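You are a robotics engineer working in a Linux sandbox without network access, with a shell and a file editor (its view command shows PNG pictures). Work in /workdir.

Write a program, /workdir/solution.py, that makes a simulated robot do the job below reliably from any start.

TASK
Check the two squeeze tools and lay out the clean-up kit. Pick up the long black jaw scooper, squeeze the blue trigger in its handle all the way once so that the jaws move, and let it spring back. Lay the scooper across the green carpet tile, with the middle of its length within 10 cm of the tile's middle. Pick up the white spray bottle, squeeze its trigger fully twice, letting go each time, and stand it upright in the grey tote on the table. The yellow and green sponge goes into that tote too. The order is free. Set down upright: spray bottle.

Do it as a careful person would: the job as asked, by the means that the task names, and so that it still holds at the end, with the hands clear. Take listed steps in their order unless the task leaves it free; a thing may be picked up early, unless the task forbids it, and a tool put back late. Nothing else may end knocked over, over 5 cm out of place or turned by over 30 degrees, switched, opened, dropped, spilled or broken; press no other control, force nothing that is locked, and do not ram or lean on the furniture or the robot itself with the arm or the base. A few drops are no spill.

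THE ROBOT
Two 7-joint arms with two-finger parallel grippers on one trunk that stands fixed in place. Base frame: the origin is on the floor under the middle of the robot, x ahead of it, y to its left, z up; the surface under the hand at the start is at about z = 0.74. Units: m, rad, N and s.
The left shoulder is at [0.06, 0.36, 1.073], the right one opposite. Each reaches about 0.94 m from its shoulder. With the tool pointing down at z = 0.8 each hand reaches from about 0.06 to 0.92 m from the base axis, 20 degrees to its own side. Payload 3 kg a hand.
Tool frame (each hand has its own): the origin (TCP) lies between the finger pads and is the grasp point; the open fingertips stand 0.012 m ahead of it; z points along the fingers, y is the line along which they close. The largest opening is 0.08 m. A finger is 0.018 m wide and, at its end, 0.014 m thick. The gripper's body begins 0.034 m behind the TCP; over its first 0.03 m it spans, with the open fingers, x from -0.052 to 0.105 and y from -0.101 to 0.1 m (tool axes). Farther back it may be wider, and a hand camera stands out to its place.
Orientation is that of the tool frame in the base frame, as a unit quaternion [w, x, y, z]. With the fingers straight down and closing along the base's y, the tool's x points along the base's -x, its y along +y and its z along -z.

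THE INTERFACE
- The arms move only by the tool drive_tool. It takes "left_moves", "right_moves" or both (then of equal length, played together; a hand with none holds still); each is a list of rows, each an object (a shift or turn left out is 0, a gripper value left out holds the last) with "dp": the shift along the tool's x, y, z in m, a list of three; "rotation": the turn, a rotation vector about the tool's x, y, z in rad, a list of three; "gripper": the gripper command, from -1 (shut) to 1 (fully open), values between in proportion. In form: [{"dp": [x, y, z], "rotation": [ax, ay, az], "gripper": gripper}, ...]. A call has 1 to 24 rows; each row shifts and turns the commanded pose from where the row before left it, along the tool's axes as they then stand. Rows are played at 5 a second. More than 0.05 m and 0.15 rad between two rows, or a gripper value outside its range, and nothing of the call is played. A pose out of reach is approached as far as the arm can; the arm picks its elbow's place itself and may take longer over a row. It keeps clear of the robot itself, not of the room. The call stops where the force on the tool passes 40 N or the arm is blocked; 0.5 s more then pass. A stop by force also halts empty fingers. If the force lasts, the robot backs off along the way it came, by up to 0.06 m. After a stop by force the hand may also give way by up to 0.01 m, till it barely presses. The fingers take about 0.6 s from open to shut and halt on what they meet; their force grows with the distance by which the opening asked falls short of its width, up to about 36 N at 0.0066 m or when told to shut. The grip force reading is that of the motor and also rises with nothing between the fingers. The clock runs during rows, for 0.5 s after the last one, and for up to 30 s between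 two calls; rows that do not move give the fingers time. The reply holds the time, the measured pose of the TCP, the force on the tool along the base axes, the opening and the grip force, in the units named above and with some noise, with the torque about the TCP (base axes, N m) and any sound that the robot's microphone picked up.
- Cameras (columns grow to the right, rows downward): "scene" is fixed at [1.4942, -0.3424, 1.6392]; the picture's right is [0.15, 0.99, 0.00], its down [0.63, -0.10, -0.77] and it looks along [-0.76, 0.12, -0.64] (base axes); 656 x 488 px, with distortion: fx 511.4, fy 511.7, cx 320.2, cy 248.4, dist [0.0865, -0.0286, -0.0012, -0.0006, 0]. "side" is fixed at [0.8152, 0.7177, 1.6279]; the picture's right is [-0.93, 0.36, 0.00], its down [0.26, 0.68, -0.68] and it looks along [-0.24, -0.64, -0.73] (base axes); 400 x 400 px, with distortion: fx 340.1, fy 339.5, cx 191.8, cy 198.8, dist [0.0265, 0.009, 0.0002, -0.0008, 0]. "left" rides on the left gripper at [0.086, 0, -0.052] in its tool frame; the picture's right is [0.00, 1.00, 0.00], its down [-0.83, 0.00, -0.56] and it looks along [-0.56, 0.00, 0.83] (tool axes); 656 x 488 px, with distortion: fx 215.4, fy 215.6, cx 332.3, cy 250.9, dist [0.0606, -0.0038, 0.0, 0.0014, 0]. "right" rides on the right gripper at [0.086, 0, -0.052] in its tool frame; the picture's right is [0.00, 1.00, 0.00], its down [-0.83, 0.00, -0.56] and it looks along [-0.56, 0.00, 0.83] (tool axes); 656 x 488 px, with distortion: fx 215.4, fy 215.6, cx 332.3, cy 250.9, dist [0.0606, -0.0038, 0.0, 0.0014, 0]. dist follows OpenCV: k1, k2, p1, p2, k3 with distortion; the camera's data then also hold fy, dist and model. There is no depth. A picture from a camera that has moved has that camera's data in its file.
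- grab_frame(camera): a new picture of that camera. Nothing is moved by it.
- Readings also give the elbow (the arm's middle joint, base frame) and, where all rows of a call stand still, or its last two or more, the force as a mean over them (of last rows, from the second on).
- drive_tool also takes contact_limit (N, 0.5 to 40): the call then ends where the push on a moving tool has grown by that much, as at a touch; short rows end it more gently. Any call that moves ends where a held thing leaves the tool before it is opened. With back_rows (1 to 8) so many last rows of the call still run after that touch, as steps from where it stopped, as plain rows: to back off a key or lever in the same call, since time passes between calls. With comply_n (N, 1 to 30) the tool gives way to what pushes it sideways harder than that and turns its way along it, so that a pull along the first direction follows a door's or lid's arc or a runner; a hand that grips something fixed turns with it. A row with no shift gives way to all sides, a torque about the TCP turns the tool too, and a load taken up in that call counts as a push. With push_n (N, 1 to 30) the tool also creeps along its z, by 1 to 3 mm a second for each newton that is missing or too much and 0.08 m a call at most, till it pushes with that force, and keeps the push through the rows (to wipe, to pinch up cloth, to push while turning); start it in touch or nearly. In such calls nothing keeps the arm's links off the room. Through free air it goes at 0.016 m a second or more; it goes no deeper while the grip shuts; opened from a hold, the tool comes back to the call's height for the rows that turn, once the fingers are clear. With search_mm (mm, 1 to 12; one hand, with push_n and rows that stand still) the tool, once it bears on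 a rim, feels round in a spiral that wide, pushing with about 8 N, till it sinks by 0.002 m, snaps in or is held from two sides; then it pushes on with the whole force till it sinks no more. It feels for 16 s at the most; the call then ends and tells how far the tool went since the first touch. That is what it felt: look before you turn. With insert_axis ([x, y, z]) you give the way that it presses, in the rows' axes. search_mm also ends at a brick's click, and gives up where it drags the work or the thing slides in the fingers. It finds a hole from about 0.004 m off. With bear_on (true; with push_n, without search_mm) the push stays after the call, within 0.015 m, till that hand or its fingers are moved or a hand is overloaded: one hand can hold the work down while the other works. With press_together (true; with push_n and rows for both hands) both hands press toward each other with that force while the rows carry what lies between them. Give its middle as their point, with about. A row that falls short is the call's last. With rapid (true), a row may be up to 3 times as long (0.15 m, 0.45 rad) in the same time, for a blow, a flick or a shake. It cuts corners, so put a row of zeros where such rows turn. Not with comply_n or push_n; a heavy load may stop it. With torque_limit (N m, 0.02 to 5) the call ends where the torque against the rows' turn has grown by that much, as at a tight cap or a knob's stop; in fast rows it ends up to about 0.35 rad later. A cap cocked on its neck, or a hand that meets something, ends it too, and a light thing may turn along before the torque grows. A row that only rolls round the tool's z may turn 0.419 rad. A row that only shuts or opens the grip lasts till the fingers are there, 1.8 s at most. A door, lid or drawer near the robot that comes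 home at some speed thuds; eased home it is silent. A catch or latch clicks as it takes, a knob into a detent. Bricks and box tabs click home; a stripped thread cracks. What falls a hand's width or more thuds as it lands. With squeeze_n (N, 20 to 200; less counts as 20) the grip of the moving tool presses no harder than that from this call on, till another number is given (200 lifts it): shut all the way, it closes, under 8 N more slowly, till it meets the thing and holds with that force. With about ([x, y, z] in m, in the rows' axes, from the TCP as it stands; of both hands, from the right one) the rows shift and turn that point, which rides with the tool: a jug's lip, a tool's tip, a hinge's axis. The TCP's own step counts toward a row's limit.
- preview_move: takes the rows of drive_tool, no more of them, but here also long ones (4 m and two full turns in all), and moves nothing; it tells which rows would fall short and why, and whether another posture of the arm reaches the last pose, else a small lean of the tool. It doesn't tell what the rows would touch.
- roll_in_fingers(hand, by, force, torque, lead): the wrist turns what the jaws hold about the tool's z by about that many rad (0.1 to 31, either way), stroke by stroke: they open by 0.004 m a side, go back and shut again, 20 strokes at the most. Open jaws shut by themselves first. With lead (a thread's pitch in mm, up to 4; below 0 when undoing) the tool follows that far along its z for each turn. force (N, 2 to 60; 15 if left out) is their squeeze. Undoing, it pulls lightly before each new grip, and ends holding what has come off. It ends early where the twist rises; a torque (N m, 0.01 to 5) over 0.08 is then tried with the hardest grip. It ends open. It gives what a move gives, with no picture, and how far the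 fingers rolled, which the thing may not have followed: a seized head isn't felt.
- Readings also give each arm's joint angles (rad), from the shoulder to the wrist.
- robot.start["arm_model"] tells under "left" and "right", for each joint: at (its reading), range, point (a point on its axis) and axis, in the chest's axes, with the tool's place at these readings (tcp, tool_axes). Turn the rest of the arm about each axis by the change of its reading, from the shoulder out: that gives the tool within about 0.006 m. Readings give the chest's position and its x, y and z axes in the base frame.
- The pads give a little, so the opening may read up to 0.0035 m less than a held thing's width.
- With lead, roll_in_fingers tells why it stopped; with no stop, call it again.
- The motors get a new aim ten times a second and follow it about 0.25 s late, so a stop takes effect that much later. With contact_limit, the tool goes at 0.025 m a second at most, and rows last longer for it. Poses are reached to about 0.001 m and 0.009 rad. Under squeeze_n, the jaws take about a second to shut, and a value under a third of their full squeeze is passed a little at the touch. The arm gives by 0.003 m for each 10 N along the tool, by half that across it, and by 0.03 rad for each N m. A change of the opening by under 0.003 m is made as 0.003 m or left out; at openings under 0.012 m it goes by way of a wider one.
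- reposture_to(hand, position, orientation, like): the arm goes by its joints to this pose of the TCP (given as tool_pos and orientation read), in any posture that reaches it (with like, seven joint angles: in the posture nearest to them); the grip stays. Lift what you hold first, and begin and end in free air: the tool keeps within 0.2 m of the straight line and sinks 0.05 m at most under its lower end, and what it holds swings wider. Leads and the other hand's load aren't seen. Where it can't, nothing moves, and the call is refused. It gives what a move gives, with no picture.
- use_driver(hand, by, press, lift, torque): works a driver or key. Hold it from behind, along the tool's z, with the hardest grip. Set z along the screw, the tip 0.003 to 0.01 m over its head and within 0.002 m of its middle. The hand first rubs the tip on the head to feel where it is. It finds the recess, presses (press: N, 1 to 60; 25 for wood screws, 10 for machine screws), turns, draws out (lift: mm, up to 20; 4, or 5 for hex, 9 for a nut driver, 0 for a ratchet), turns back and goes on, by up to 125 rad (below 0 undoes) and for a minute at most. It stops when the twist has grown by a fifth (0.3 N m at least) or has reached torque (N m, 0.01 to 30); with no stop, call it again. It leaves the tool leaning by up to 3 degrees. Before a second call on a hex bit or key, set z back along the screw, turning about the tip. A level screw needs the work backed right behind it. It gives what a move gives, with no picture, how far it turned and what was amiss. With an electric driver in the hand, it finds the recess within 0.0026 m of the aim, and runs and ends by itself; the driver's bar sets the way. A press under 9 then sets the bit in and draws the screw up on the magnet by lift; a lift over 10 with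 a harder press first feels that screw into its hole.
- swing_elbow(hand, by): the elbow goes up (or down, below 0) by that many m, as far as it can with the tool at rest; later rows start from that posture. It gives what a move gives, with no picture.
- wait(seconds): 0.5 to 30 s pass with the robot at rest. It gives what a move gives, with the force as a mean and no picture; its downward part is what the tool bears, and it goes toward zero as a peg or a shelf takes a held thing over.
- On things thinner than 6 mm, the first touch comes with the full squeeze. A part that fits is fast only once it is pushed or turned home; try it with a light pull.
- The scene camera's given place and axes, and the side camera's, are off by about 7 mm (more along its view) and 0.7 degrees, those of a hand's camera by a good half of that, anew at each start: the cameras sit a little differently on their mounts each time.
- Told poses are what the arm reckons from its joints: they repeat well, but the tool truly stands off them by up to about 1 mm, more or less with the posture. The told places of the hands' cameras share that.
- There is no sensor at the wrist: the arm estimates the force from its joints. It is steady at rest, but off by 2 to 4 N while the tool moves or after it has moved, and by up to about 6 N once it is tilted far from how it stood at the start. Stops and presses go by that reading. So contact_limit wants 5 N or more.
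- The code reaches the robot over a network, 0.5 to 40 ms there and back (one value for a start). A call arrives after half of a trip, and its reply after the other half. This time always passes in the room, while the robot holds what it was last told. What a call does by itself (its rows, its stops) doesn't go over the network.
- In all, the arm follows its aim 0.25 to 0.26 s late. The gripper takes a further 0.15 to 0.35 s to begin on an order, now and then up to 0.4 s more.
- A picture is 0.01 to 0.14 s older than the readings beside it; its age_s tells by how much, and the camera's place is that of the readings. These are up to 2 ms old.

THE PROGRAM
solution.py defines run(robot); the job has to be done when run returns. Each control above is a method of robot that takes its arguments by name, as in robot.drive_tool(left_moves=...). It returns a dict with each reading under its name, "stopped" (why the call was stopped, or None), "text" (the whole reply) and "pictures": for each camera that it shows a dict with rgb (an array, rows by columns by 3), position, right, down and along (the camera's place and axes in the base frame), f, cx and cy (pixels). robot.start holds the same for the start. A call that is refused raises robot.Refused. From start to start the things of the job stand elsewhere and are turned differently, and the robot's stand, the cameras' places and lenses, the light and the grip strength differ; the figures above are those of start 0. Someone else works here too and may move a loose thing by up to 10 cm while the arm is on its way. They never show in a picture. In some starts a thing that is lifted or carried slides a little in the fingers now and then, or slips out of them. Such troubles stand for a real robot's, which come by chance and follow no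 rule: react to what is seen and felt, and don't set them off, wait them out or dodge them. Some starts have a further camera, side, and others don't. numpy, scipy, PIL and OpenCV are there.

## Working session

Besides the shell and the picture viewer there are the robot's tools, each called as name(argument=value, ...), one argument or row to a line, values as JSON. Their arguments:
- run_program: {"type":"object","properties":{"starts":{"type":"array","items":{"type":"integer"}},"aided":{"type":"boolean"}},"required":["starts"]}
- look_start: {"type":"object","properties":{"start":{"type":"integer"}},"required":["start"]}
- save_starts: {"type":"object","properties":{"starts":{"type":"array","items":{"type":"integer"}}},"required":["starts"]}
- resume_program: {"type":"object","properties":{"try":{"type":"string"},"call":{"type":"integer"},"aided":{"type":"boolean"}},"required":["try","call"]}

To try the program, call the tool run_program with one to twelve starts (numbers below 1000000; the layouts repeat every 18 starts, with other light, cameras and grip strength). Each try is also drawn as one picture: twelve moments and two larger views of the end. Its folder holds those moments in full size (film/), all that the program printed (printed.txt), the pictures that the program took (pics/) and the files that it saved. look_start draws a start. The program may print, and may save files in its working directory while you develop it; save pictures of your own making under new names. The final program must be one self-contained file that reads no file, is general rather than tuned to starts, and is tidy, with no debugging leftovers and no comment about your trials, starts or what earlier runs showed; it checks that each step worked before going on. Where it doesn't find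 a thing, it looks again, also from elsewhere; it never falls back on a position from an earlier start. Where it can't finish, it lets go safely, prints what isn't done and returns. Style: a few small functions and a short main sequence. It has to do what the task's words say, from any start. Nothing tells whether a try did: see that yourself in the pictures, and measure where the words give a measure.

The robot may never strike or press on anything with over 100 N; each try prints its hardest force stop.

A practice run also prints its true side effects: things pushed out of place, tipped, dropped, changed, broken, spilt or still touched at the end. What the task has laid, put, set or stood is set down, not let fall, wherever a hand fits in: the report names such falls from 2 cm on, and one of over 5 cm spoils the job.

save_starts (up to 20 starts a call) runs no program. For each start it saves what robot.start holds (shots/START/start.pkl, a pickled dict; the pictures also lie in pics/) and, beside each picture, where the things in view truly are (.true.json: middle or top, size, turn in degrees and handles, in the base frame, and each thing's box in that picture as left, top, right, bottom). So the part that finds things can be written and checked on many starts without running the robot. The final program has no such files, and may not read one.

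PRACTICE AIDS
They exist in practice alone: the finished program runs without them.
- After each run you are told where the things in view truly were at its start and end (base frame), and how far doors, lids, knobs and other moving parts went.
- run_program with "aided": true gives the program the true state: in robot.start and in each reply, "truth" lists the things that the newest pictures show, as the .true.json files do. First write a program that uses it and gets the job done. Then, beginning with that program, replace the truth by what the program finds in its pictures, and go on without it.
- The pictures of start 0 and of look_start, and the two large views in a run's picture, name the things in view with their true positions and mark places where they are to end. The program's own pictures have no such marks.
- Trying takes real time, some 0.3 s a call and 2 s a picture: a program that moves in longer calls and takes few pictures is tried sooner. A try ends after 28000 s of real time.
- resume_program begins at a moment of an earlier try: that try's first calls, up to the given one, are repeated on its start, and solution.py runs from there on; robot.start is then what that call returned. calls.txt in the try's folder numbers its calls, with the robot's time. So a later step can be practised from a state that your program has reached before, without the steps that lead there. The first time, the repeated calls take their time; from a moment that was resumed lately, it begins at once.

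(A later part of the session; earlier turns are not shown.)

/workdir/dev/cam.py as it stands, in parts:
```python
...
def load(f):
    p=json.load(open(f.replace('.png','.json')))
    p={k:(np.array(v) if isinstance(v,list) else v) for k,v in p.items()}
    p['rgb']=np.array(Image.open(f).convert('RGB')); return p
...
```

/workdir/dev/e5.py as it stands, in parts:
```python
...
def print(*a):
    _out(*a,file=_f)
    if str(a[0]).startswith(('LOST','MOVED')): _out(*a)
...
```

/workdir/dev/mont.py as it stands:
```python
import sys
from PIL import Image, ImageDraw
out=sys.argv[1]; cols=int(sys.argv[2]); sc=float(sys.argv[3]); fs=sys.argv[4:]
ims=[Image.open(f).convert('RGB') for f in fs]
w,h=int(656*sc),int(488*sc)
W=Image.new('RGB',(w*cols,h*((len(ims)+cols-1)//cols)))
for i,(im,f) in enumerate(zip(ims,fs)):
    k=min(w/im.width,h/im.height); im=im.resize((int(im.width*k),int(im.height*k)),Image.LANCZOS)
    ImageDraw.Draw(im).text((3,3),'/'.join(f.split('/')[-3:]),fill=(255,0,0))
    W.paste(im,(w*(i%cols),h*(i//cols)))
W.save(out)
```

run_program(
  starts=[7,8,9,10,11,12,13,14,15,16,17,21],
  aided=true,
)

```text
start 7: the program ran to its end; ended at 152 s after 115 calls; force stops 0; side effects: none; picture: runs/007_start7/film.png
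truly, at the start (base frame, m): sponge middle [0.33, 0.143, 0.756]; grey tote middle [0.83, 0.178, 0.83], turned -3.0 degrees; jaw scooper middle [0.585, -0.393, 0.782], turned 2.0 degrees; scooper trigger middle [0.586, -0.414, 0.784], slid to -0.0 (shut 0.0, open 0.034); carpet tile middle [0.42, -0.4, 0.742], turned -90.0 degrees; spray bottle middle [0.373, -0.006, 0.875], turned 72.0 degrees; spray bottle trigger middle [0.362, -0.041, 0.965], turned to -0.0 degrees (shut 0.0, open 20.0); rack box top [0.83, 0.178, 0.744], turned -3.0 degrees
truly, at the end (base frame, m): sponge middle [0.82, 0.178, 0.76]; grey tote middle [0.829, 0.178, 0.83], turned -3.0 degrees; jaw scooper middle [0.419, -0.363, 0.782], turned 2.0 degrees; scooper trigger middle [0.42, -0.384, 0.784], slid to -0.0 (shut 0.0, open 0.034); carpet tile middle [0.42, -0.4, 0.742], turned -90.0 degrees; spray bottle middle [0.716, 0.212, 0.879], turned 87.0 degrees; spray bottle trigger middle [0.714, 0.175, 0.969], turned to -0.0 degrees (shut 0.0, open 20.0); rack box top [0.829, 0.178, 0.744], turned -3.0 degrees
truly, parts that move: scooper trigger slides from 0 (shut) to 34 (open) mm: -0 at the start, -0 to 34 on the way, -0 at the end; spray bottle trigger turns from 0 (shut) to 20 (open) degrees: -0 at the start, -0 to 20 on the way, -0 at the end; front scooper jaw turns from 0 (shut) to 42 (open) degrees: -0 at the start, -0 to 42 on the way, -0 at the end; motor switch turns from -25 (shut) to 25 (open) degrees: -25 at the start, -25 to -25 on the way, -25 at the end; kitchen scale tare button slides from 0 (shut) to 2 (open) mm: -0 at the start, -0 to -0 on the way, -0 at the end; back scooper jaw turns from 0 (shut) to 42 (open) degrees: -0 at the start, -0 to 42 on the way,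 -0 at the end

start 8: the program ran to its end; ended at 160 s after 116 calls; force stops 1, the hardest at 40 N; side effects: none; picture: runs/007_start8/film.png
truly, at the start (base frame, m): sponge middle [0.474, 0.357, 0.756]; grey tote middle [0.735, 0.189, 0.83], turned 80.0 degrees; jaw scooper middle [0.685, -0.343, 0.782], turned 2.0 degrees; scooper trigger middle [0.686, -0.364, 0.784], slid to -0.0 (shut 0.0, open 0.034); carpet tile middle [0.454, -0.341, 0.742], turned 85.0 degrees; spray bottle middle [0.444, 0.173, 0.875], turned -81.0 degrees; spray bottle trigger middle [0.438, 0.21, 0.965], turned to -0.0 degrees (shut 0.0, open 20.0); rack box top [0.735, 0.189, 0.744], turned 80.0 degrees
truly, at the end (base frame, m): sponge middle [0.474, 0.357, 0.756]; grey tote middle [0.735, 0.189, 0.83], turned 80.0 degrees; jaw scooper middle [0.452, -0.305, 0.782], turned 2.0 degrees; scooper trigger middle [0.453, -0.325, 0.784], slid to -0.0 (shut 0.0, open 0.034); carpet tile middle [0.454, -0.341, 0.742], turned 85.0 degrees; spray bottle middle [0.669, 0.088, 0.879], turned -10.0 degrees; spray bottle trigger middle [0.633, 0.095, 0.969], turned to -0.0 degrees (shut 0.0, open 20.0); rack box top [0.735, 0.189, 0.744], turned 80.0 degrees
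truly, parts that move: scooper trigger slides from 0 (shut) to 34 (open) mm: -0 at the start, -0 to 34 on the way, -0 at the end; spray bottle trigger turns from 0 (shut) to 20 (open) degrees: -0 at the start, -0 to 20 on the way, -0 at the end; front scooper jaw turns from 0 (shut) to 42 (open) degrees: -0 at the start, -0 to 42 on the way, -0 at the end; kitchen scale tare button slides from 0 (shut) to 2 (open) mm: -0 at the start, -0 to -0 on the way, -0 at the end; back scooper jaw turns from 0 (shut) to 42 (open) degrees: -0 at the start, -0 to 42 on the way, -0 at the end

start 9: the program ran to its end; ended at 163 s after 116 calls; force stops 0; side effects: none; picture: runs/007_start9/film.png
truly, at the start (base frame, m): sponge middle [0.424, 0.308, 0.756]; grey tote middle [0.717, 0.088, 0.83], turned 21.0 degrees; jaw scooper middle [0.635, -0.443, 0.782], turned 2.0 degrees; scooper trigger middle [0.636, -0.464, 0.784], slid to -0.0 (shut 0.0, open 0.034); carpet tile middle [0.47, -0.45, 0.742], turned -90.0 degrees; spray bottle middle [0.404, -0.149, 0.875], turned -43.0 degrees; spray bottle trigger middle [0.377, -0.124, 0.965], turned to -0.0 degrees (shut 0.0, open 20.0); rack box top [0.717, 0.088, 0.744], turned 21.0 degrees
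truly, at the end (base frame, m): sponge middle [0.703, 0.082, 0.76]; grey tote middle [0.717, 0.088, 0.83], turned 21.0 degrees; jaw scooper middle [0.468, -0.414, 0.782], turned 2.0 degrees; scooper trigger middle [0.469, -0.434, 0.784], slid to -0.0 (shut 0.0, open 0.034); carpet tile middle [0.47, -0.45, 0.742], turned -90.0 degrees; spray bottle middle [0.6, 0.072, 0.879], turned 111.0 degrees; spray bottle trigger middle [0.613, 0.038, 0.969], turned to -0.0 degrees (shut 0.0, open 20.0); rack box top [0.717, 0.088, 0.744], turned 21.0 degrees
truly, parts that move: scooper trigger slides from 0 (shut) to 34 (open) mm: -0 at the start, -0 to 34 on the way, -0 at the end; spray bottle trigger turns from 0 (shut) to 20 (open) degrees: -0 at the start, -0 to 20 on the way, -0 at the end; kitchen scale tare button slides from 0 (shut) to 2 (open) mm: -0 at the start, -0 to -0 on the way, -0 at the end; front scooper jaw turns from 0 (shut) to 42 (open) degrees: -0 at the start, -0 to 42 on the way, -0 at the end; back scooper jaw turns from 0 (shut) to 42 (open) degrees: -0 at the start, -0 to 42 on the way, -0 at the end

start 10: the program ran to its end; ended at 166 s after 120 calls; force stops 0; side effects: none; picture: runs/007_start10/film.png
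truly, at the start (base frame, m): sponge middle [0.462, 0.34, 0.756]; grey tote middle [0.755, 0.123, 0.83], turned -18.0 degrees; jaw scooper middle [0.635, -0.393, 0.782], turned 2.0 degrees; scooper trigger middle [0.636, -0.414, 0.784], slid to -0.0 (shut 0.0, open 0.034); carpet tile middle [0.47, -0.4, 0.742], turned -90.0 degrees; spray bottle middle [0.443, 0.111, 0.875], turned 21.0 degrees; spray bottle trigger middle [0.409, 0.098, 0.965], turned to -0.0 degrees (shut 0.0, open 20.0); rack box top [0.755, 0.123, 0.744], turned -18.0 degrees
truly, at the end (base frame, m): sponge middle [0.742, 0.127, 0.76]; grey tote middle [0.755, 0.123, 0.83], turned -18.0 degrees; jaw scooper middle [0.47, -0.364, 0.782], turned 2.0 degrees; scooper trigger middle [0.471, -0.385, 0.784], slid to -0.0 (shut 0.0, open 0.034); carpet tile middle [0.47, -0.4, 0.742], turned -90.0 degrees; spray bottle middle [0.654, 0.18, 0.879], turned 72.0 degrees; spray bottle trigger middle [0.642, 0.145, 0.969], turned to -0.0 degrees (shut 0.0, open 20.0); rack box top [0.755, 0.123, 0.744], turned -18.0 degrees
truly, parts that move: scooper trigger slides from 0 (shut) to 34 (open) mm: -0 at the start, -0 to 34 on the way, -0 at the end; spray bottle trigger turns from 0 (shut) to 20 (open) degrees: -0 at the start, -0 to 20 on the way, -0 at the end; kitchen scale tare button slides from 0 (shut) to 2 (open) mm: -0 at the start, -0 to -0 on the way, -0 at the end; front scooper jaw turns from 0 (shut) to 42 (open) degrees: -0 at the start, -0 to 42 on the way, -0 at the end; back scooper jaw turns from 0 (shut) to 42 (open) degrees: -0 at the start, -0 to 42 on the way, -0 at the end

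start 11: the program ran to its end; ended at 66 s after 58 calls; force stops 0; side effects: spray bottle was let fall 2 cm into its place; picture: runs/007_start11/film.png
truly, at the start (base frame, m): sponge middle [0.5, 0.236, 0.756]; grey tote middle [0.818, 0.139, 0.83], turned 178.0 degrees; jaw scooper middle [0.685, -0.443, 0.782], turned 2.0 degrees; scooper trigger middle [0.686, -0.464, 0.784], slid to -0.0 (shut 0.0, open 0.034); carpet tile middle [0.441, -0.32, 0.742], turned -87.0 degrees; spray bottle middle [0.382, -0.018, 0.875], turned 46.0 degrees; spray bottle trigger middle [0.357, -0.044, 0.965], turned to -0.0 degrees (shut 0.0, open 20.0); rack box top [0.818, 0.139, 0.744], turned 178.0 degrees
truly, at the end (base frame, m): sponge middle [0.81, 0.14, 0.76]; grey tote middle [0.817, 0.138, 0.83], turned 178.0 degrees; jaw scooper middle [0.685, -0.443, 0.782], turned 2.0 degrees; scooper trigger middle [0.686, -0.464, 0.784], slid to -0.0 (shut 0.0, open 0.034); carpet tile middle [0.441, -0.32, 0.742], turned -87.0 degrees; spray bottle middle [0.417, -0.111, 0.877], turned 90.0 degrees; spray bottle trigger middle [0.418, -0.143, 0.969], turned to -0.0 degrees (shut 0.0, open 20.0); rack box top [0.817, 0.138, 0.744], turned 178.0 degrees
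truly, parts that move: scooper trigger slides from 0 (shut) to 34 (open) mm: -0 at the start, -0 to -0 on the way, -0 at the end; spray bottle trigger turns from 0 (shut) to 20 (open) degrees: -0 at the start, -0 to -0 on the way, -0 at the end
LOST 63.0 stopped in row 4 (left hand): the held t bottle_held0
LOST [ 0.4194 -0.1113  1.0552] 0.0 [ 0.4514 -0.4498  1.148 ] 0.08

start 12: the program ran to its end; ended at 149 s after 117 calls; force stops 0; side effects: none; picture: runs/007_start12/film.png
truly, at the start (base frame, m): sponge middle [0.512, 0.462, 0.756]; grey tote middle [0.703, 0.151, 0.83], turned 176.0 degrees; jaw scooper middle [0.685, -0.393, 0.782], turned 2.0 degrees; scooper trigger middle [0.686, -0.414, 0.784], slid to -0.0 (shut 0.0, open 0.034); carpet tile middle [0.52, -0.4, 0.742], turned -90.0 degrees; spray bottle middle [0.46, -0.107, 0.875], turned 125.0 degrees; spray bottle trigger middle [0.481, -0.137, 0.965], turned to -0.0 degrees (shut 0.0, open 20.0); rack box top [0.703, 0.151, 0.744], turned 176.0 degrees
truly, at the end (base frame, m): sponge middle [0.689, 0.152, 0.76]; grey tote middle [0.703, 0.151, 0.83], turned 176.0 degrees; jaw scooper middle [0.518, -0.363, 0.782], turned 2.0 degrees; scooper trigger middle [0.519, -0.384, 0.784], slid to -0.0 (shut 0.0, open 0.034); carpet tile middle [0.52, -0.4, 0.742], turned -90.0 degrees; spray bottle middle [0.59, 0.186, 0.879], turned 86.0 degrees; spray bottle trigger middle [0.587, 0.149, 0.969], turned to -0.0 degrees (shut 0.0, open 20.0); rack box top [0.703, 0.151, 0.744], turned 176.0 degrees
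truly, parts that move: scooper trigger slides from 0 (shut) to 34 (open) mm: -0 at the start, -0 to 34 on the way, -0 at the end; spray bottle trigger turns from 0 (shut) to 20 (open) degrees: -0 at the start, -0 to 20 on the way, -0 at the end; kitchen scale tare button slides from 0 (shut) to 2 (open) mm: -0 at the start, -0 to -0 on the way, -0 at the end; front scooper jaw turns from 0 (shut) to 42 (open) degrees: -0 at the start, -0 to 42 on the way, -0 at the end; back scooper jaw turns from 0 (shut) to 42 (open) degrees: -0 at the start, -0 to 42 on the way, -0 at the end

start 13: the program ran to its end; ended at 156 s after 114 calls; force stops 0; side effects: none; picture: runs/007_start13/film.png
truly, at the start (base frame, m): sponge middle [0.521, 0.371, 0.756]; grey tote middle [0.666, 0.126, 0.83], turned -176.0 degrees; jaw scooper middle [0.585, -0.393, 0.782], turned 2.0 degrees; scooper trigger middle [0.586, -0.414, 0.784], slid to -0.0 (shut 0.0, open 0.034); carpet tile middle [0.42, -0.4, 0.742], turned -90.0 degrees; spray bottle middle [0.298, 0.093, 0.875], turned 129.0 degrees; spray bottle trigger middle [0.32, 0.064, 0.965], turned to -0.0 degrees (shut 0.0, open 20.0); rack box top [0.666, 0.126, 0.744], turned -176.0 degrees
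truly, at the end (base frame, m): sponge middle [0.654, 0.126, 0.76]; grey tote middle [0.666, 0.126, 0.83], turned -176.0 degrees; jaw scooper middle [0.418, -0.363, 0.782], turned 2.0 degrees; scooper trigger middle [0.419, -0.384, 0.784], slid to -0.0 (shut 0.0, open 0.034); carpet tile middle [0.42, -0.4, 0.742], turned -90.0 degrees; spray bottle middle [0.549, 0.143, 0.879], turned 94.0 degrees; spray bottle trigger middle [0.552, 0.106, 0.969], turned to -0.0 degrees (shut 0.0, open 20.0); rack box top [0.666, 0.126, 0.744], turned -176.0 degrees
truly, parts that move: scooper trigger slides from 0 (shut) to 34 (open) mm: -0 at the start, -0 to 34 on the way, -0 at the end; spray bottle trigger turns from 0 (shut) to 20 (open) degrees: -0 at the start, -0 to 20 on the way, -0 at the end; front scooper jaw turns from 0 (shut) to 42 (open) degrees: -0 at the start, -0 to 42 on the way, -0 at the end; kitchen scale tare button slides from 0 (shut) to 2 (open) mm: -0 at the start, -0 to -0 on the way, -0 at the end; back scooper jaw turns from 0 (shut) to 42 (open) degrees: -0 at the start, -0 to 42 on the way, -0 at the end

start 14: the program ran to its end; ended at 160 s after 116 calls; force stops 0; side effects: none; picture: runs/007_start14/film.png
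truly, at the start (base frame, m): sponge middle [0.478, 0.429, 0.756]; grey tote middle [0.82, 0.118, 0.83], turned 168.0 degrees; jaw scooper middle [0.635, -0.393, 0.782], turned 2.0 degrees; scooper trigger middle [0.636, -0.414, 0.784], slid to -0.0 (shut 0.0, open 0.034); carpet tile middle [0.47, -0.4, 0.742], turned -90.0 degrees; spray bottle middle [0.443, 0.231, 0.875], turned -43.0 degrees; spray bottle trigger middle [0.416, 0.256, 0.965], turned to -0.0 degrees (shut 0.0, open 20.0); rack box top [0.82, 0.118, 0.744], turned 168.0 degrees
truly, at the end (base frame, m): sponge middle [0.808, 0.121, 0.76]; grey tote middle [0.82, 0.118, 0.83], turned 168.0 degrees; jaw scooper middle [0.47, -0.364, 0.782], turned 2.0 degrees; scooper trigger middle [0.471, -0.384, 0.784], slid to -0.0 (shut 0.0, open 0.034); carpet tile middle [0.47, -0.4, 0.742], turned -90.0 degrees; spray bottle middle [0.712, 0.168, 0.879], turned 78.0 degrees; spray bottle trigger middle [0.704, 0.133, 0.969], turned to -0.0 degrees (shut 0.0, open 20.0); rack box top [0.82, 0.118, 0.744], turned 168.0 degrees
truly, parts that move: scooper trigger slides from 0 (shut) to 34 (open) mm: -0 at the start, -0 to 34 on the way, -0 at the end; spray bottle trigger turns from 0 (shut) to 20 (open) degrees: -0 at the start, -0 to 20 on the way, -0 at the end; kitchen scale tare button slides from 0 (shut) to 2 (open) mm: -0 at the start, -0 to -0 on the way, -0 at the end; front scooper jaw turns from 0 (shut) to 42 (open) degrees: -0 at the start, -0 to 42 on the way, -0 at the end; back scooper jaw turns from 0 (shut) to 42 (open) degrees: -0 at the start, -0 to 42 on the way, -0 at the end

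start 15: the program ran to its end; ended at 150 s after 114 calls; force stops 0; side effects: none; picture: runs/007_start15/film.png
truly, at the start (base frame, m): sponge middle [0.444, 0.324, 0.756]; grey tote middle [0.73, 0.17, 0.83], turned -90.0 degrees; jaw scooper middle [0.635, -0.393, 0.782], turned 2.0 degrees; scooper trigger middle [0.636, -0.414, 0.784], slid to -0.0 (shut 0.0, open 0.034); carpet tile middle [0.47, -0.4, 0.742], turned -90.0 degrees; spray bottle middle [0.508, 0.182, 0.875], turned 81.0 degrees; spray bottle trigger middle [0.502, 0.145, 0.965], turned to -0.0 degrees (shut 0.0, open 20.0); rack box top [0.73, 0.17, 0.744], turned -90.0 degrees
truly, at the end (base frame, m): sponge middle [0.713, 0.17, 0.76]; grey tote middle [0.73, 0.17, 0.83], turned -90.0 degrees; jaw scooper middle [0.469, -0.364, 0.782], turned 2.0 degrees; scooper trigger middle [0.47, -0.384, 0.784], slid to -0.0 (shut 0.0, open 0.034); carpet tile middle [0.47, -0.4, 0.742], turned -90.0 degrees; spray bottle middle [0.691, 0.058, 0.879], turned 180.0 degrees; spray bottle trigger middle [0.728, 0.058, 0.969], turned to -0.0 degrees (shut 0.0, open 20.0); rack box top [0.73, 0.17, 0.744], turned -90.0 degrees
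truly, parts that move: scooper trigger slides from 0 (shut) to 34 (open) mm: -0 at the start, -0 to 34 on the way, -0 at the end; spray bottle trigger turns from 0 (shut) to 20 (open) degrees: -0 at the start, -0 to 20 on the way, -0 at the end; kitchen scale tare button slides from 0 (shut) to 2 (open) mm: -0 at the start, -0 to -0 on the way, -0 at the end; front scooper jaw turns from 0 (shut) to 42 (open) degrees: -0 at the start, -0 to 42 on the way, -0 at the end; back scooper jaw turns from 0 (shut) to 42 (open) degrees: -0 at the start, -0 to 42 on the way, -0 at the end

start 16: the program ran to its end; ended at 166 s after 119 calls; force stops 0; side effects: none; picture: runs/007_start16/film.png
truly, at the start (base frame, m): sponge middle [0.445, 0.03, 0.756]; grey tote middle [0.743, 0.104, 0.83], turned 176.0 degrees; jaw scooper middle [0.635, -0.393, 0.782], turned 2.0 degrees; scooper trigger middle [0.636, -0.414, 0.784], slid to -0.0 (shut 0.0, open 0.034); carpet tile middle [0.389, -0.467, 0.742], turned -89.0 degrees; spray bottle middle [0.402, 0.145, 0.875], turned 16.0 degrees; spray bottle trigger middle [0.366, 0.135, 0.965], turned to -0.0 degrees (shut 0.0, open 20.0); rack box top [0.743, 0.104, 0.744], turned 176.0 degrees
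truly, at the end (base frame, m): sponge middle [0.728, 0.104, 0.76]; grey tote middle [0.743, 0.104, 0.83], turned 176.0 degrees; jaw scooper middle [0.387, -0.431, 0.782], turned 2.0 degrees; scooper trigger middle [0.388, -0.451, 0.784], slid to -0.0 (shut 0.0, open 0.034); carpet tile middle [0.389, -0.467, 0.742], turned -89.0 degrees; spray bottle middle [0.63, 0.138, 0.879], turned 86.0 degrees; spray bottle trigger middle [0.627, 0.102, 0.969], turned to -0.0 degrees (shut 0.0, open 20.0); rack box top [0.743, 0.104, 0.744], turned 176.0 degrees
truly, parts that move: scooper trigger slides from 0 (shut) to 34 (open) mm: -0 at the start, -0 to 34 on the way, -0 at the end; spray bottle trigger turns from 0 (shut) to 20 (open) degrees: -0 at the start, -0 to 20 on the way, -0 at the end; front scooper jaw turns from 0 (shut) to 42 (open) degrees: -0 at the start, -0 to 42 on the way, -0 at the end; back scooper jaw turns from 0 (shut) to 42 (open) degrees: -0 at the start, -0 to 42 on the way, -0 at the end

start 17: the program ran to its end; ended at 148 s after 115 calls; force stops 0; side effects: none; picture: runs/007_start17/film.png
truly, at the start (base frame, m): sponge middle [0.417, 0.229, 0.756]; grey tote middle [0.703, 0.135, 0.83], turned 90.0 degrees; jaw scooper middle [0.685, -0.443, 0.782], turned 2.0 degrees; scooper trigger middle [0.686, -0.464, 0.784], slid to -0.0 (shut 0.0, open 0.034); carpet tile middle [0.52, -0.45, 0.742], turned -90.0 degrees; spray bottle middle [0.417, -0.006, 0.875], turned 113.0 degrees; spray bottle trigger middle [0.431, -0.04, 0.965], turned to -0.0 degrees (shut 0.0, open 20.0); rack box top [0.703, 0.135, 0.744], turned 90.0 degrees
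truly, at the end (base frame, m): sponge middle [0.691, 0.134, 0.76]; grey tote middle [0.703, 0.135, 0.83], turned 90.0 degrees; jaw scooper middle [0.52, -0.413, 0.782], turned 2.0 degrees; scooper trigger middle [0.521, -0.433, 0.784], slid to -0.0 (shut 0.0, open 0.034); carpet tile middle [0.52, -0.45, 0.742], turned -90.0 degrees; spray bottle middle [0.665, 0.025, 0.879], turned -180.0 degrees; spray bottle trigger middle [0.701, 0.025, 0.969], turned to -0.0 degrees (shut 0.0, open 20.0); rack box top [0.703, 0.135, 0.744], turned 90.0 degrees
truly, parts that move: scooper trigger slides from 0 (shut) to 34 (open) mm: -0 at the start, -0 to 34 on the way, -0 at the end; spray bottle trigger turns from 0 (shut) to 20 (open) degrees: -0 at the start, -0 to 20 on the way, -0 at the end; kitchen scale tare button slides from 0 (shut) to 2 (open) mm: -0 at the start, -0 to -0 on the way, -0 at the end; front scooper jaw turns from 0 (shut) to 42 (open) degrees: -0 at the start, -0 to 42 on the way, -0 at the end; back scooper jaw turns from 0 (shut) to 42 (open) degrees: -0 at the start, -0 to 42 on the way, -0 at the end

start 21: the program ran to its end; ended at 157 s after 114 calls; force stops 0; side effects: none; picture: runs/007_start21/film.png
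truly, at the start (base frame, m): sponge middle [0.417, 0.336, 0.756]; grey tote middle [0.848, 0.159, 0.83], turned 170.0 degrees; jaw scooper middle [0.635, -0.393, 0.782], turned 2.0 degrees; scooper trigger middle [0.636, -0.414, 0.784], slid to -0.0 (shut 0.0, open 0.034); carpet tile middle [0.47, -0.4, 0.742], turned -90.0 degrees; spray bottle middle [0.336, 0.032, 0.875], turned 25.0 degrees; spray bottle trigger middle [0.302, 0.017, 0.965], turned to -0.0 degrees (shut 0.0, open 20.0); rack box top [0.848, 0.159, 0.744], turned 170.0 degrees
truly, at the end (base frame, m): sponge middle [0.836, 0.161, 0.76]; grey tote middle [0.848, 0.159, 0.83], turned 170.0 degrees; jaw scooper middle [0.469, -0.363, 0.782], turned 2.0 degrees; scooper trigger middle [0.47, -0.384, 0.784], slid to -0.0 (shut 0.0, open 0.034); carpet tile middle [0.47, -0.4, 0.742], turned -90.0 degrees; spray bottle middle [0.74, 0.205, 0.879], turned 80.0 degrees; spray bottle trigger middle [0.733, 0.169, 0.969], turned to -0.0 degrees (shut 0.0, open 20.0); rack box top [0.848, 0.159, 0.744], turned 170.0 degrees
truly, parts that move: scooper trigger slides from 0 (shut) to 34 (open) mm: -0 at the start, -0 to 34 on the way, -0 at the end; spray bottle trigger turns from 0 (shut) to 20 (open) degrees: -0 at the start, -0 to 20 on the way, -0 at the end; kitchen scale tare button slides from 0 (shut) to 2 (open) mm: -0 at the start, -0 to -0 on the way, -0 at the end; motor switch turns from -25 (shut) to 25 (open) degrees: -25 at the start, -25 to -25 on the way, -25 at the end; front scooper jaw turns from 0 (shut) to 42 (open) degrees: -0 at the start, -0 to 42 on the way, -0 at the end; back scooper jaw turns from 0 (shut) to 42 (open) degrees: -0 at the start, -0 to 42 on the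 way, -0 at the end
```

```bash
cd /workdir
grep -n -A1 -B3 '!.*stopped' runs/007_start8/log.txt | cut -c1-200 | head -12; tail -14 runs/007_start11/log.txt | cut -c1-150; python3 - <<'E'
import pickle,numpy as np,glob
np.set_printoptions(precision=1,suppress=True,linewidth=200)
for d in sorted(glob.glob('/workdir/runs/00[67]_*')):
    L=pickle.load(open(d+'/log.pkl','rb')); o=[]; o2=[];o3=[]
    for tag,cam,p,tr,pos,R,w in L:
        T={t['name']:t for t in tr}
        if tag in('bottle_held0','bottle_held','station','high','over_tote') and 'spray bottle' in T:
            t=T['spray bottle']; r=R.T@(np.array(t['centre'])-pos)*1000; o.append('%d,%d,%d'%(round(r[0]),round(r[2]),t['tilt']))
        if tag.startswith('scooper_held') and 'jaw scooper' in T:
            t=T['jaw scooper']; r=R.T@(np.array(t['handles'][0])-pos)*1000; o2.append('%d,%d,%d'%tuple(r.round()))
        if tag.startswith('sponge_held') and 'sponge' in T:
            t=T['sponge']; r=R.T@(np.array(t['centre'])-pos)*1000; o3.append('%d,%d'%tuple(r.round()[[0,2]]))
    print(d[-7:],' '.join(o),'|',' '.join(o2),'|',' '.join(o3))
E
```

```text
11-15.6 left [0.4443 0.171  0.996 ]  w 0.08 F [0.5 0.4 0.2] q [ 0.4 -0.3  0.1  2.6  0.   0.8 -1. ]
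12-     spray bottle {'centre': [0.444, 0.173, 0.875], 'yaw': -81.0, 'tilt': 0}
13-  grip left 0 0.0241 41.5
14:  ! 19.1 left stopped in row 4 (left hand): the force on the tool passed its limit at 40 N (the readings are from after the stop); the commanded pose is now the measured one None
15-19.1 left [0.4439 0.1715 1.0559] SHORT 0.038 0.006 w 0.0264 F [-0.5  0.3 -0.3] q [ 0.4 -0.3  0.1  2.5  0.   0.9 -1. ]
--
26-     sponge {'centre': [0.474, 0.357, 0.756]}
27-41.5 left [0.474 0.357 0.84 ]  w 0.08 F [ 0.6  0.1 -0.9] q [-2.  -0.2  2.1  2.7  0.5  0.4 -0.9]
28-     sponge {'centre': [0.474, 0.357, 0.756]}
29:  ! 42.3 left stopped in row 2 (left hand): the arm was blocked (forearm on something outside); the commanded pose is now the measured one None
30-42.3 left [0.474 0.357 0.762] SHORT 0.079 0.026 w 0.08 F [ 0.1 -0.4 -0.3] q [-2.  -0.2  2.1  2.6  0.6  0.4 -1. ]
--
52.7 left [0.6  0.12 1.25]  w 0.08 F [-0.8 -0.4 -0.3] q [0.4 0.3 0.  1.2 0.1 1.8 0.4]
53.4 left [0.5995 0.1204 1.2498]  w 0.08 F [-1.   2.1 -1.6] q [0.4 0.3 0.  1.2 0.1 1.8 0.4]
56.8 left [ 0.419 -0.113  1.11 ]  w 0.08 F [0.3 1.2 0.4] q [ 0.7  0.3  0.4  1.5 -0.3  1.6 -0.5]
     spray bottle {'centre': [0.419, -0.113, 0.877], 'yaw': 90.0, 'tilt': 3}
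58.0 left [ 0.419 -0.113  1.04 ]  w 0.08 F [-1.5 -0.8  0.6] q [ 0.6  0.2  0.4  1.9 -0.1  1.  -0.6]
     spray bottle {'centre': [0.419, -0.113, 0.877], 'yaw': 90.0, 'tilt': 3}
59.2 left [ 0.419 -0.111  0.996]  w 0.08 F [-0.3 -0.8 -0.1] q [ 0.6  0.2  0.4  2.  -0.1  0.9 -0.6]
     spray bottle {'centre': [0.419, -0.113, 0.877], 'yaw': 90.0, 'tilt': 3}
  grip left 0 0.024 37.3
  ! 63.0 left stopped in row 4 (left hand): the held thing left the tool; the commanded pose is now the measured one None
LOST [ 0.4194 -0.1113  1.0552] 0.0 [ 0.4514 -0.4498  1.148 ] 0.08
     spray bottle {'centre': [0.417, -0.111, 0.877], 'yaw': 90.0, 'tilt': 3}
     sponge {'centre': [0.81, 0.14, 0.76]}
     jaw scooper {'centre': [0.685, -0.443, 0.782], 'yaw': 2.0, 'tilt': 96}
_start1 2,120,0 3,120,0 -2,119,3 -1,119,3 -3,119,3 |  | 0,6 -1,6 0,6
_start2 3,121,0 2,120,0 -2,118,4 -3,117,4 -3,118,3 -11,118,7 -10,118,7 | 0,393,-4 0,393,-5 0,393,-5 | 0,6 0,6 0,6
_start3 2,120,0 3,120,0 -1,119,4 -2,119,4 -1,119,3 -11,118,8 |  | 1,6 1,6 0,5
_start4 1,121,0 0,121,0 -2,121,0 -1,121,0 -1,121,0 -3,121,0 -3,121,1 | 0,393,0 0,393,-3 -1,393,-4 | 0,6 0,5 0,5
_start5 -3,120,0 -3,120,0 -1,119,4 -2,118,4 -2,119,4 -9,118,7 -9,118,7 | -1,393,-2 -2,393,-4 -1,393,-4 | 0,6 -1,7 -1,6
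_start6 3,120,0 3,120,0 -2,115,0 -2,115,0 -2,115,0 -5,115,1 -5,115,1 | 0,393,-2 0,393,-2 0,394,-3 | 0,7 -1,6 0,6
start10 2,120,0 2,120,0 -3,121,0 -3,121,0 -3,121,1 -5,121,2 -4,121,1 | -2,393,-3 0,392,-2 -1,393,-3 | 0,6 0,6 0,7
start11 -2,121,0 -2,121,0 -1,118,3 |  | 1,7 0,7 1,8
start12 -2,121,0 -2,122,0 -2,121,0 -1,121,0 -1,121,0 -2,122,1 -2,121,1 | 1,393,-2 0,393,-3 1,393,-3 | 0,7 0,6 -1,7
start13 -2,121,0 -2,121,0 -1,120,0 -1,121,0 -2,121,0 -4,121,1 -4,121,1 | 0,393,-3 0,393,-4 0,393,-5 | -1,6 -1,6 -1,6
start14 2,121,0 3,121,0 -2,121,0 -2,121,0 -3,121,0 -4,121,0 -4,121,0 | -1,392,-2 -1,392,-4 -1,393,-3 | 0,6 0,6 0,5
start15 -2,121,0 -2,121,0 -2,121,0 -2,121,0 -1,121,0 -2,121,0 -2,121,0 | 0,392,-2 0,393,-4 0,393,-4 | 1,7 1,6 1,7
start16 2,121,0 3,121,0 -1,120,0 -1,120,0 -1,120,0 -3,121,1 -3,120,0 | 1,393,-1 2,393,-3 1,392,-3 | 0,6 0,5 1,5
start17 -1,121,0 -2,121,0 -1,121,0 0,121,0 0,121,0 -2,121,1 -1,121,1 | -1,393,-3 0,393,-3 -1,393,-4 | 0,6 0,5 0,6
start21 3,120,0 3,120,0 -2,121,0 -2,121,0 -2,121,0 -2,120,0 -3,121,0 | 0,394,0 -1,394,5 0,393,5 | 0,6 1,6 0,7
_start7 -3,120,0 -4,121,0 -1,121,0 -1,121,0 -1,121,0 -2,122,0 -2,122,0 | 0,393,-2 0,393,-3 1,394,-4 | 0,6 0,6 0,7
_start8 1,121,0 4,143,0 1,121,0 2,121,0 1,121,0 4,122,1 4,121,1 | 0,393,0 -1,393,-1 0,393,-2 | 6,85 4,224 270,225
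_start9 2,120,0 1,120,0 -1,120,0 -1,121,0 -2,121,0 -2,121,0 -2,121,0 | 0,392,-1 1,393,-3 0,393,-4 | 1,6 0,7 1,6
```

```bash
cd /workdir; sed -n 14,32p runs/007_start8/log.txt | cut -c1-130; ls runs/007_start8/film; python3 dev/mont.py out/a.png 3 0.8 $(ls runs/007_start8/film/*.* | sed -n '2,4p')
```

```text
  ! 19.1 left stopped in row 4 (left hand): the force on the tool passed its limit at 40 N (the readings are from after the stop);
19.1 left [0.4439 0.1715 1.0559] SHORT 0.038 0.006 w 0.0264 F [-0.5  0.3 -0.3] q [ 0.4 -0.3  0.1  2.5  0.   0.9 -1. ]
     spray bottle {'centre': [0.442, 0.176, 0.875], 'yaw': -81.0, 'tilt': 0}
24.8 left [ 0.42  -0.12   1.056]  w 0.0244 F [ 0.7  0.  -0.9] q [ 0.1  0.3  0.9  1.9 -0.2  1.1 -3.6]
     spray bottle {'centre': [0.448, 0.173, 0.875], 'yaw': -91.0, 'tilt': 0}
26.1 left [ 0.42 -0.12  1.01]  w 0.0244 F [-0.3  0.3 -0.4] q [ 0.1  0.3  0.9  2.  -0.3  1.  -3.6]
27.4 left [ 0.42 -0.12  0.99]  w 0.0244 F [0.1 0.  0. ] q [ 0.1  0.3  0.8  2.  -0.3  1.  -3.6]
  grip left 0.08 0.08 0.0
31.2 left [ 0.42  -0.12   1.115]  w 0.08 F [ 1.2  0.6 -0.9] q [-0.   0.2  1.   1.8 -0.2  1.2 -3.6]
     spray bottle {'centre': [0.448, 0.173, 0.875], 'yaw': -91.0, 'tilt': 0}
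38.2 left [0.474 0.357 1.1  ]  w 0.08 F [ 0.1 -0.4  0. ] q [-0.9 -0.6  0.8  2.4  0.5  1.2 -0.9]
39.5 left [0.474 0.357 0.97 ]  w 0.08 F [1.  0.6 0. ] q [-1.1 -0.4  1.2  2.5  0.3  1.  -0.8]
     sponge {'centre': [0.474, 0.357, 0.756]}
41.5 left [0.474 0.357 0.84 ]  w 0.08 F [ 0.6  0.1 -0.9] q [-2.  -0.2  2.1  2.7  0.5  0.4 -0.9]
     sponge {'centre': [0.474, 0.357, 0.756]}
  ! 42.3 left stopped in row 2 (left hand): the arm was blocked (forearm on something outside); the commanded pose is now the meas
42.3 left [0.474 0.357 0.762] SHORT 0.079 0.026 w 0.08 F [ 0.1 -0.4 -0.3] q [-2.  -0.2  2.1  2.6  0.6  0.4 -1. ]
  grip left 0.048 0.0478 0.1
46.2 left [0.474 0.357 0.98 ]  w 0.0478 F [ 0.1  0.8 -0.6] q [-1.  -0.5  1.   2.6  0.5  0.9 -0.9]
00_0s.png
01_13s.png
02_25s.png
03_42s.png
04_55s.png
05_67s.png
06_83s.png
07_97s.png
08_111s.png
09_132s.png
10_150s.png
11_160s.png
```

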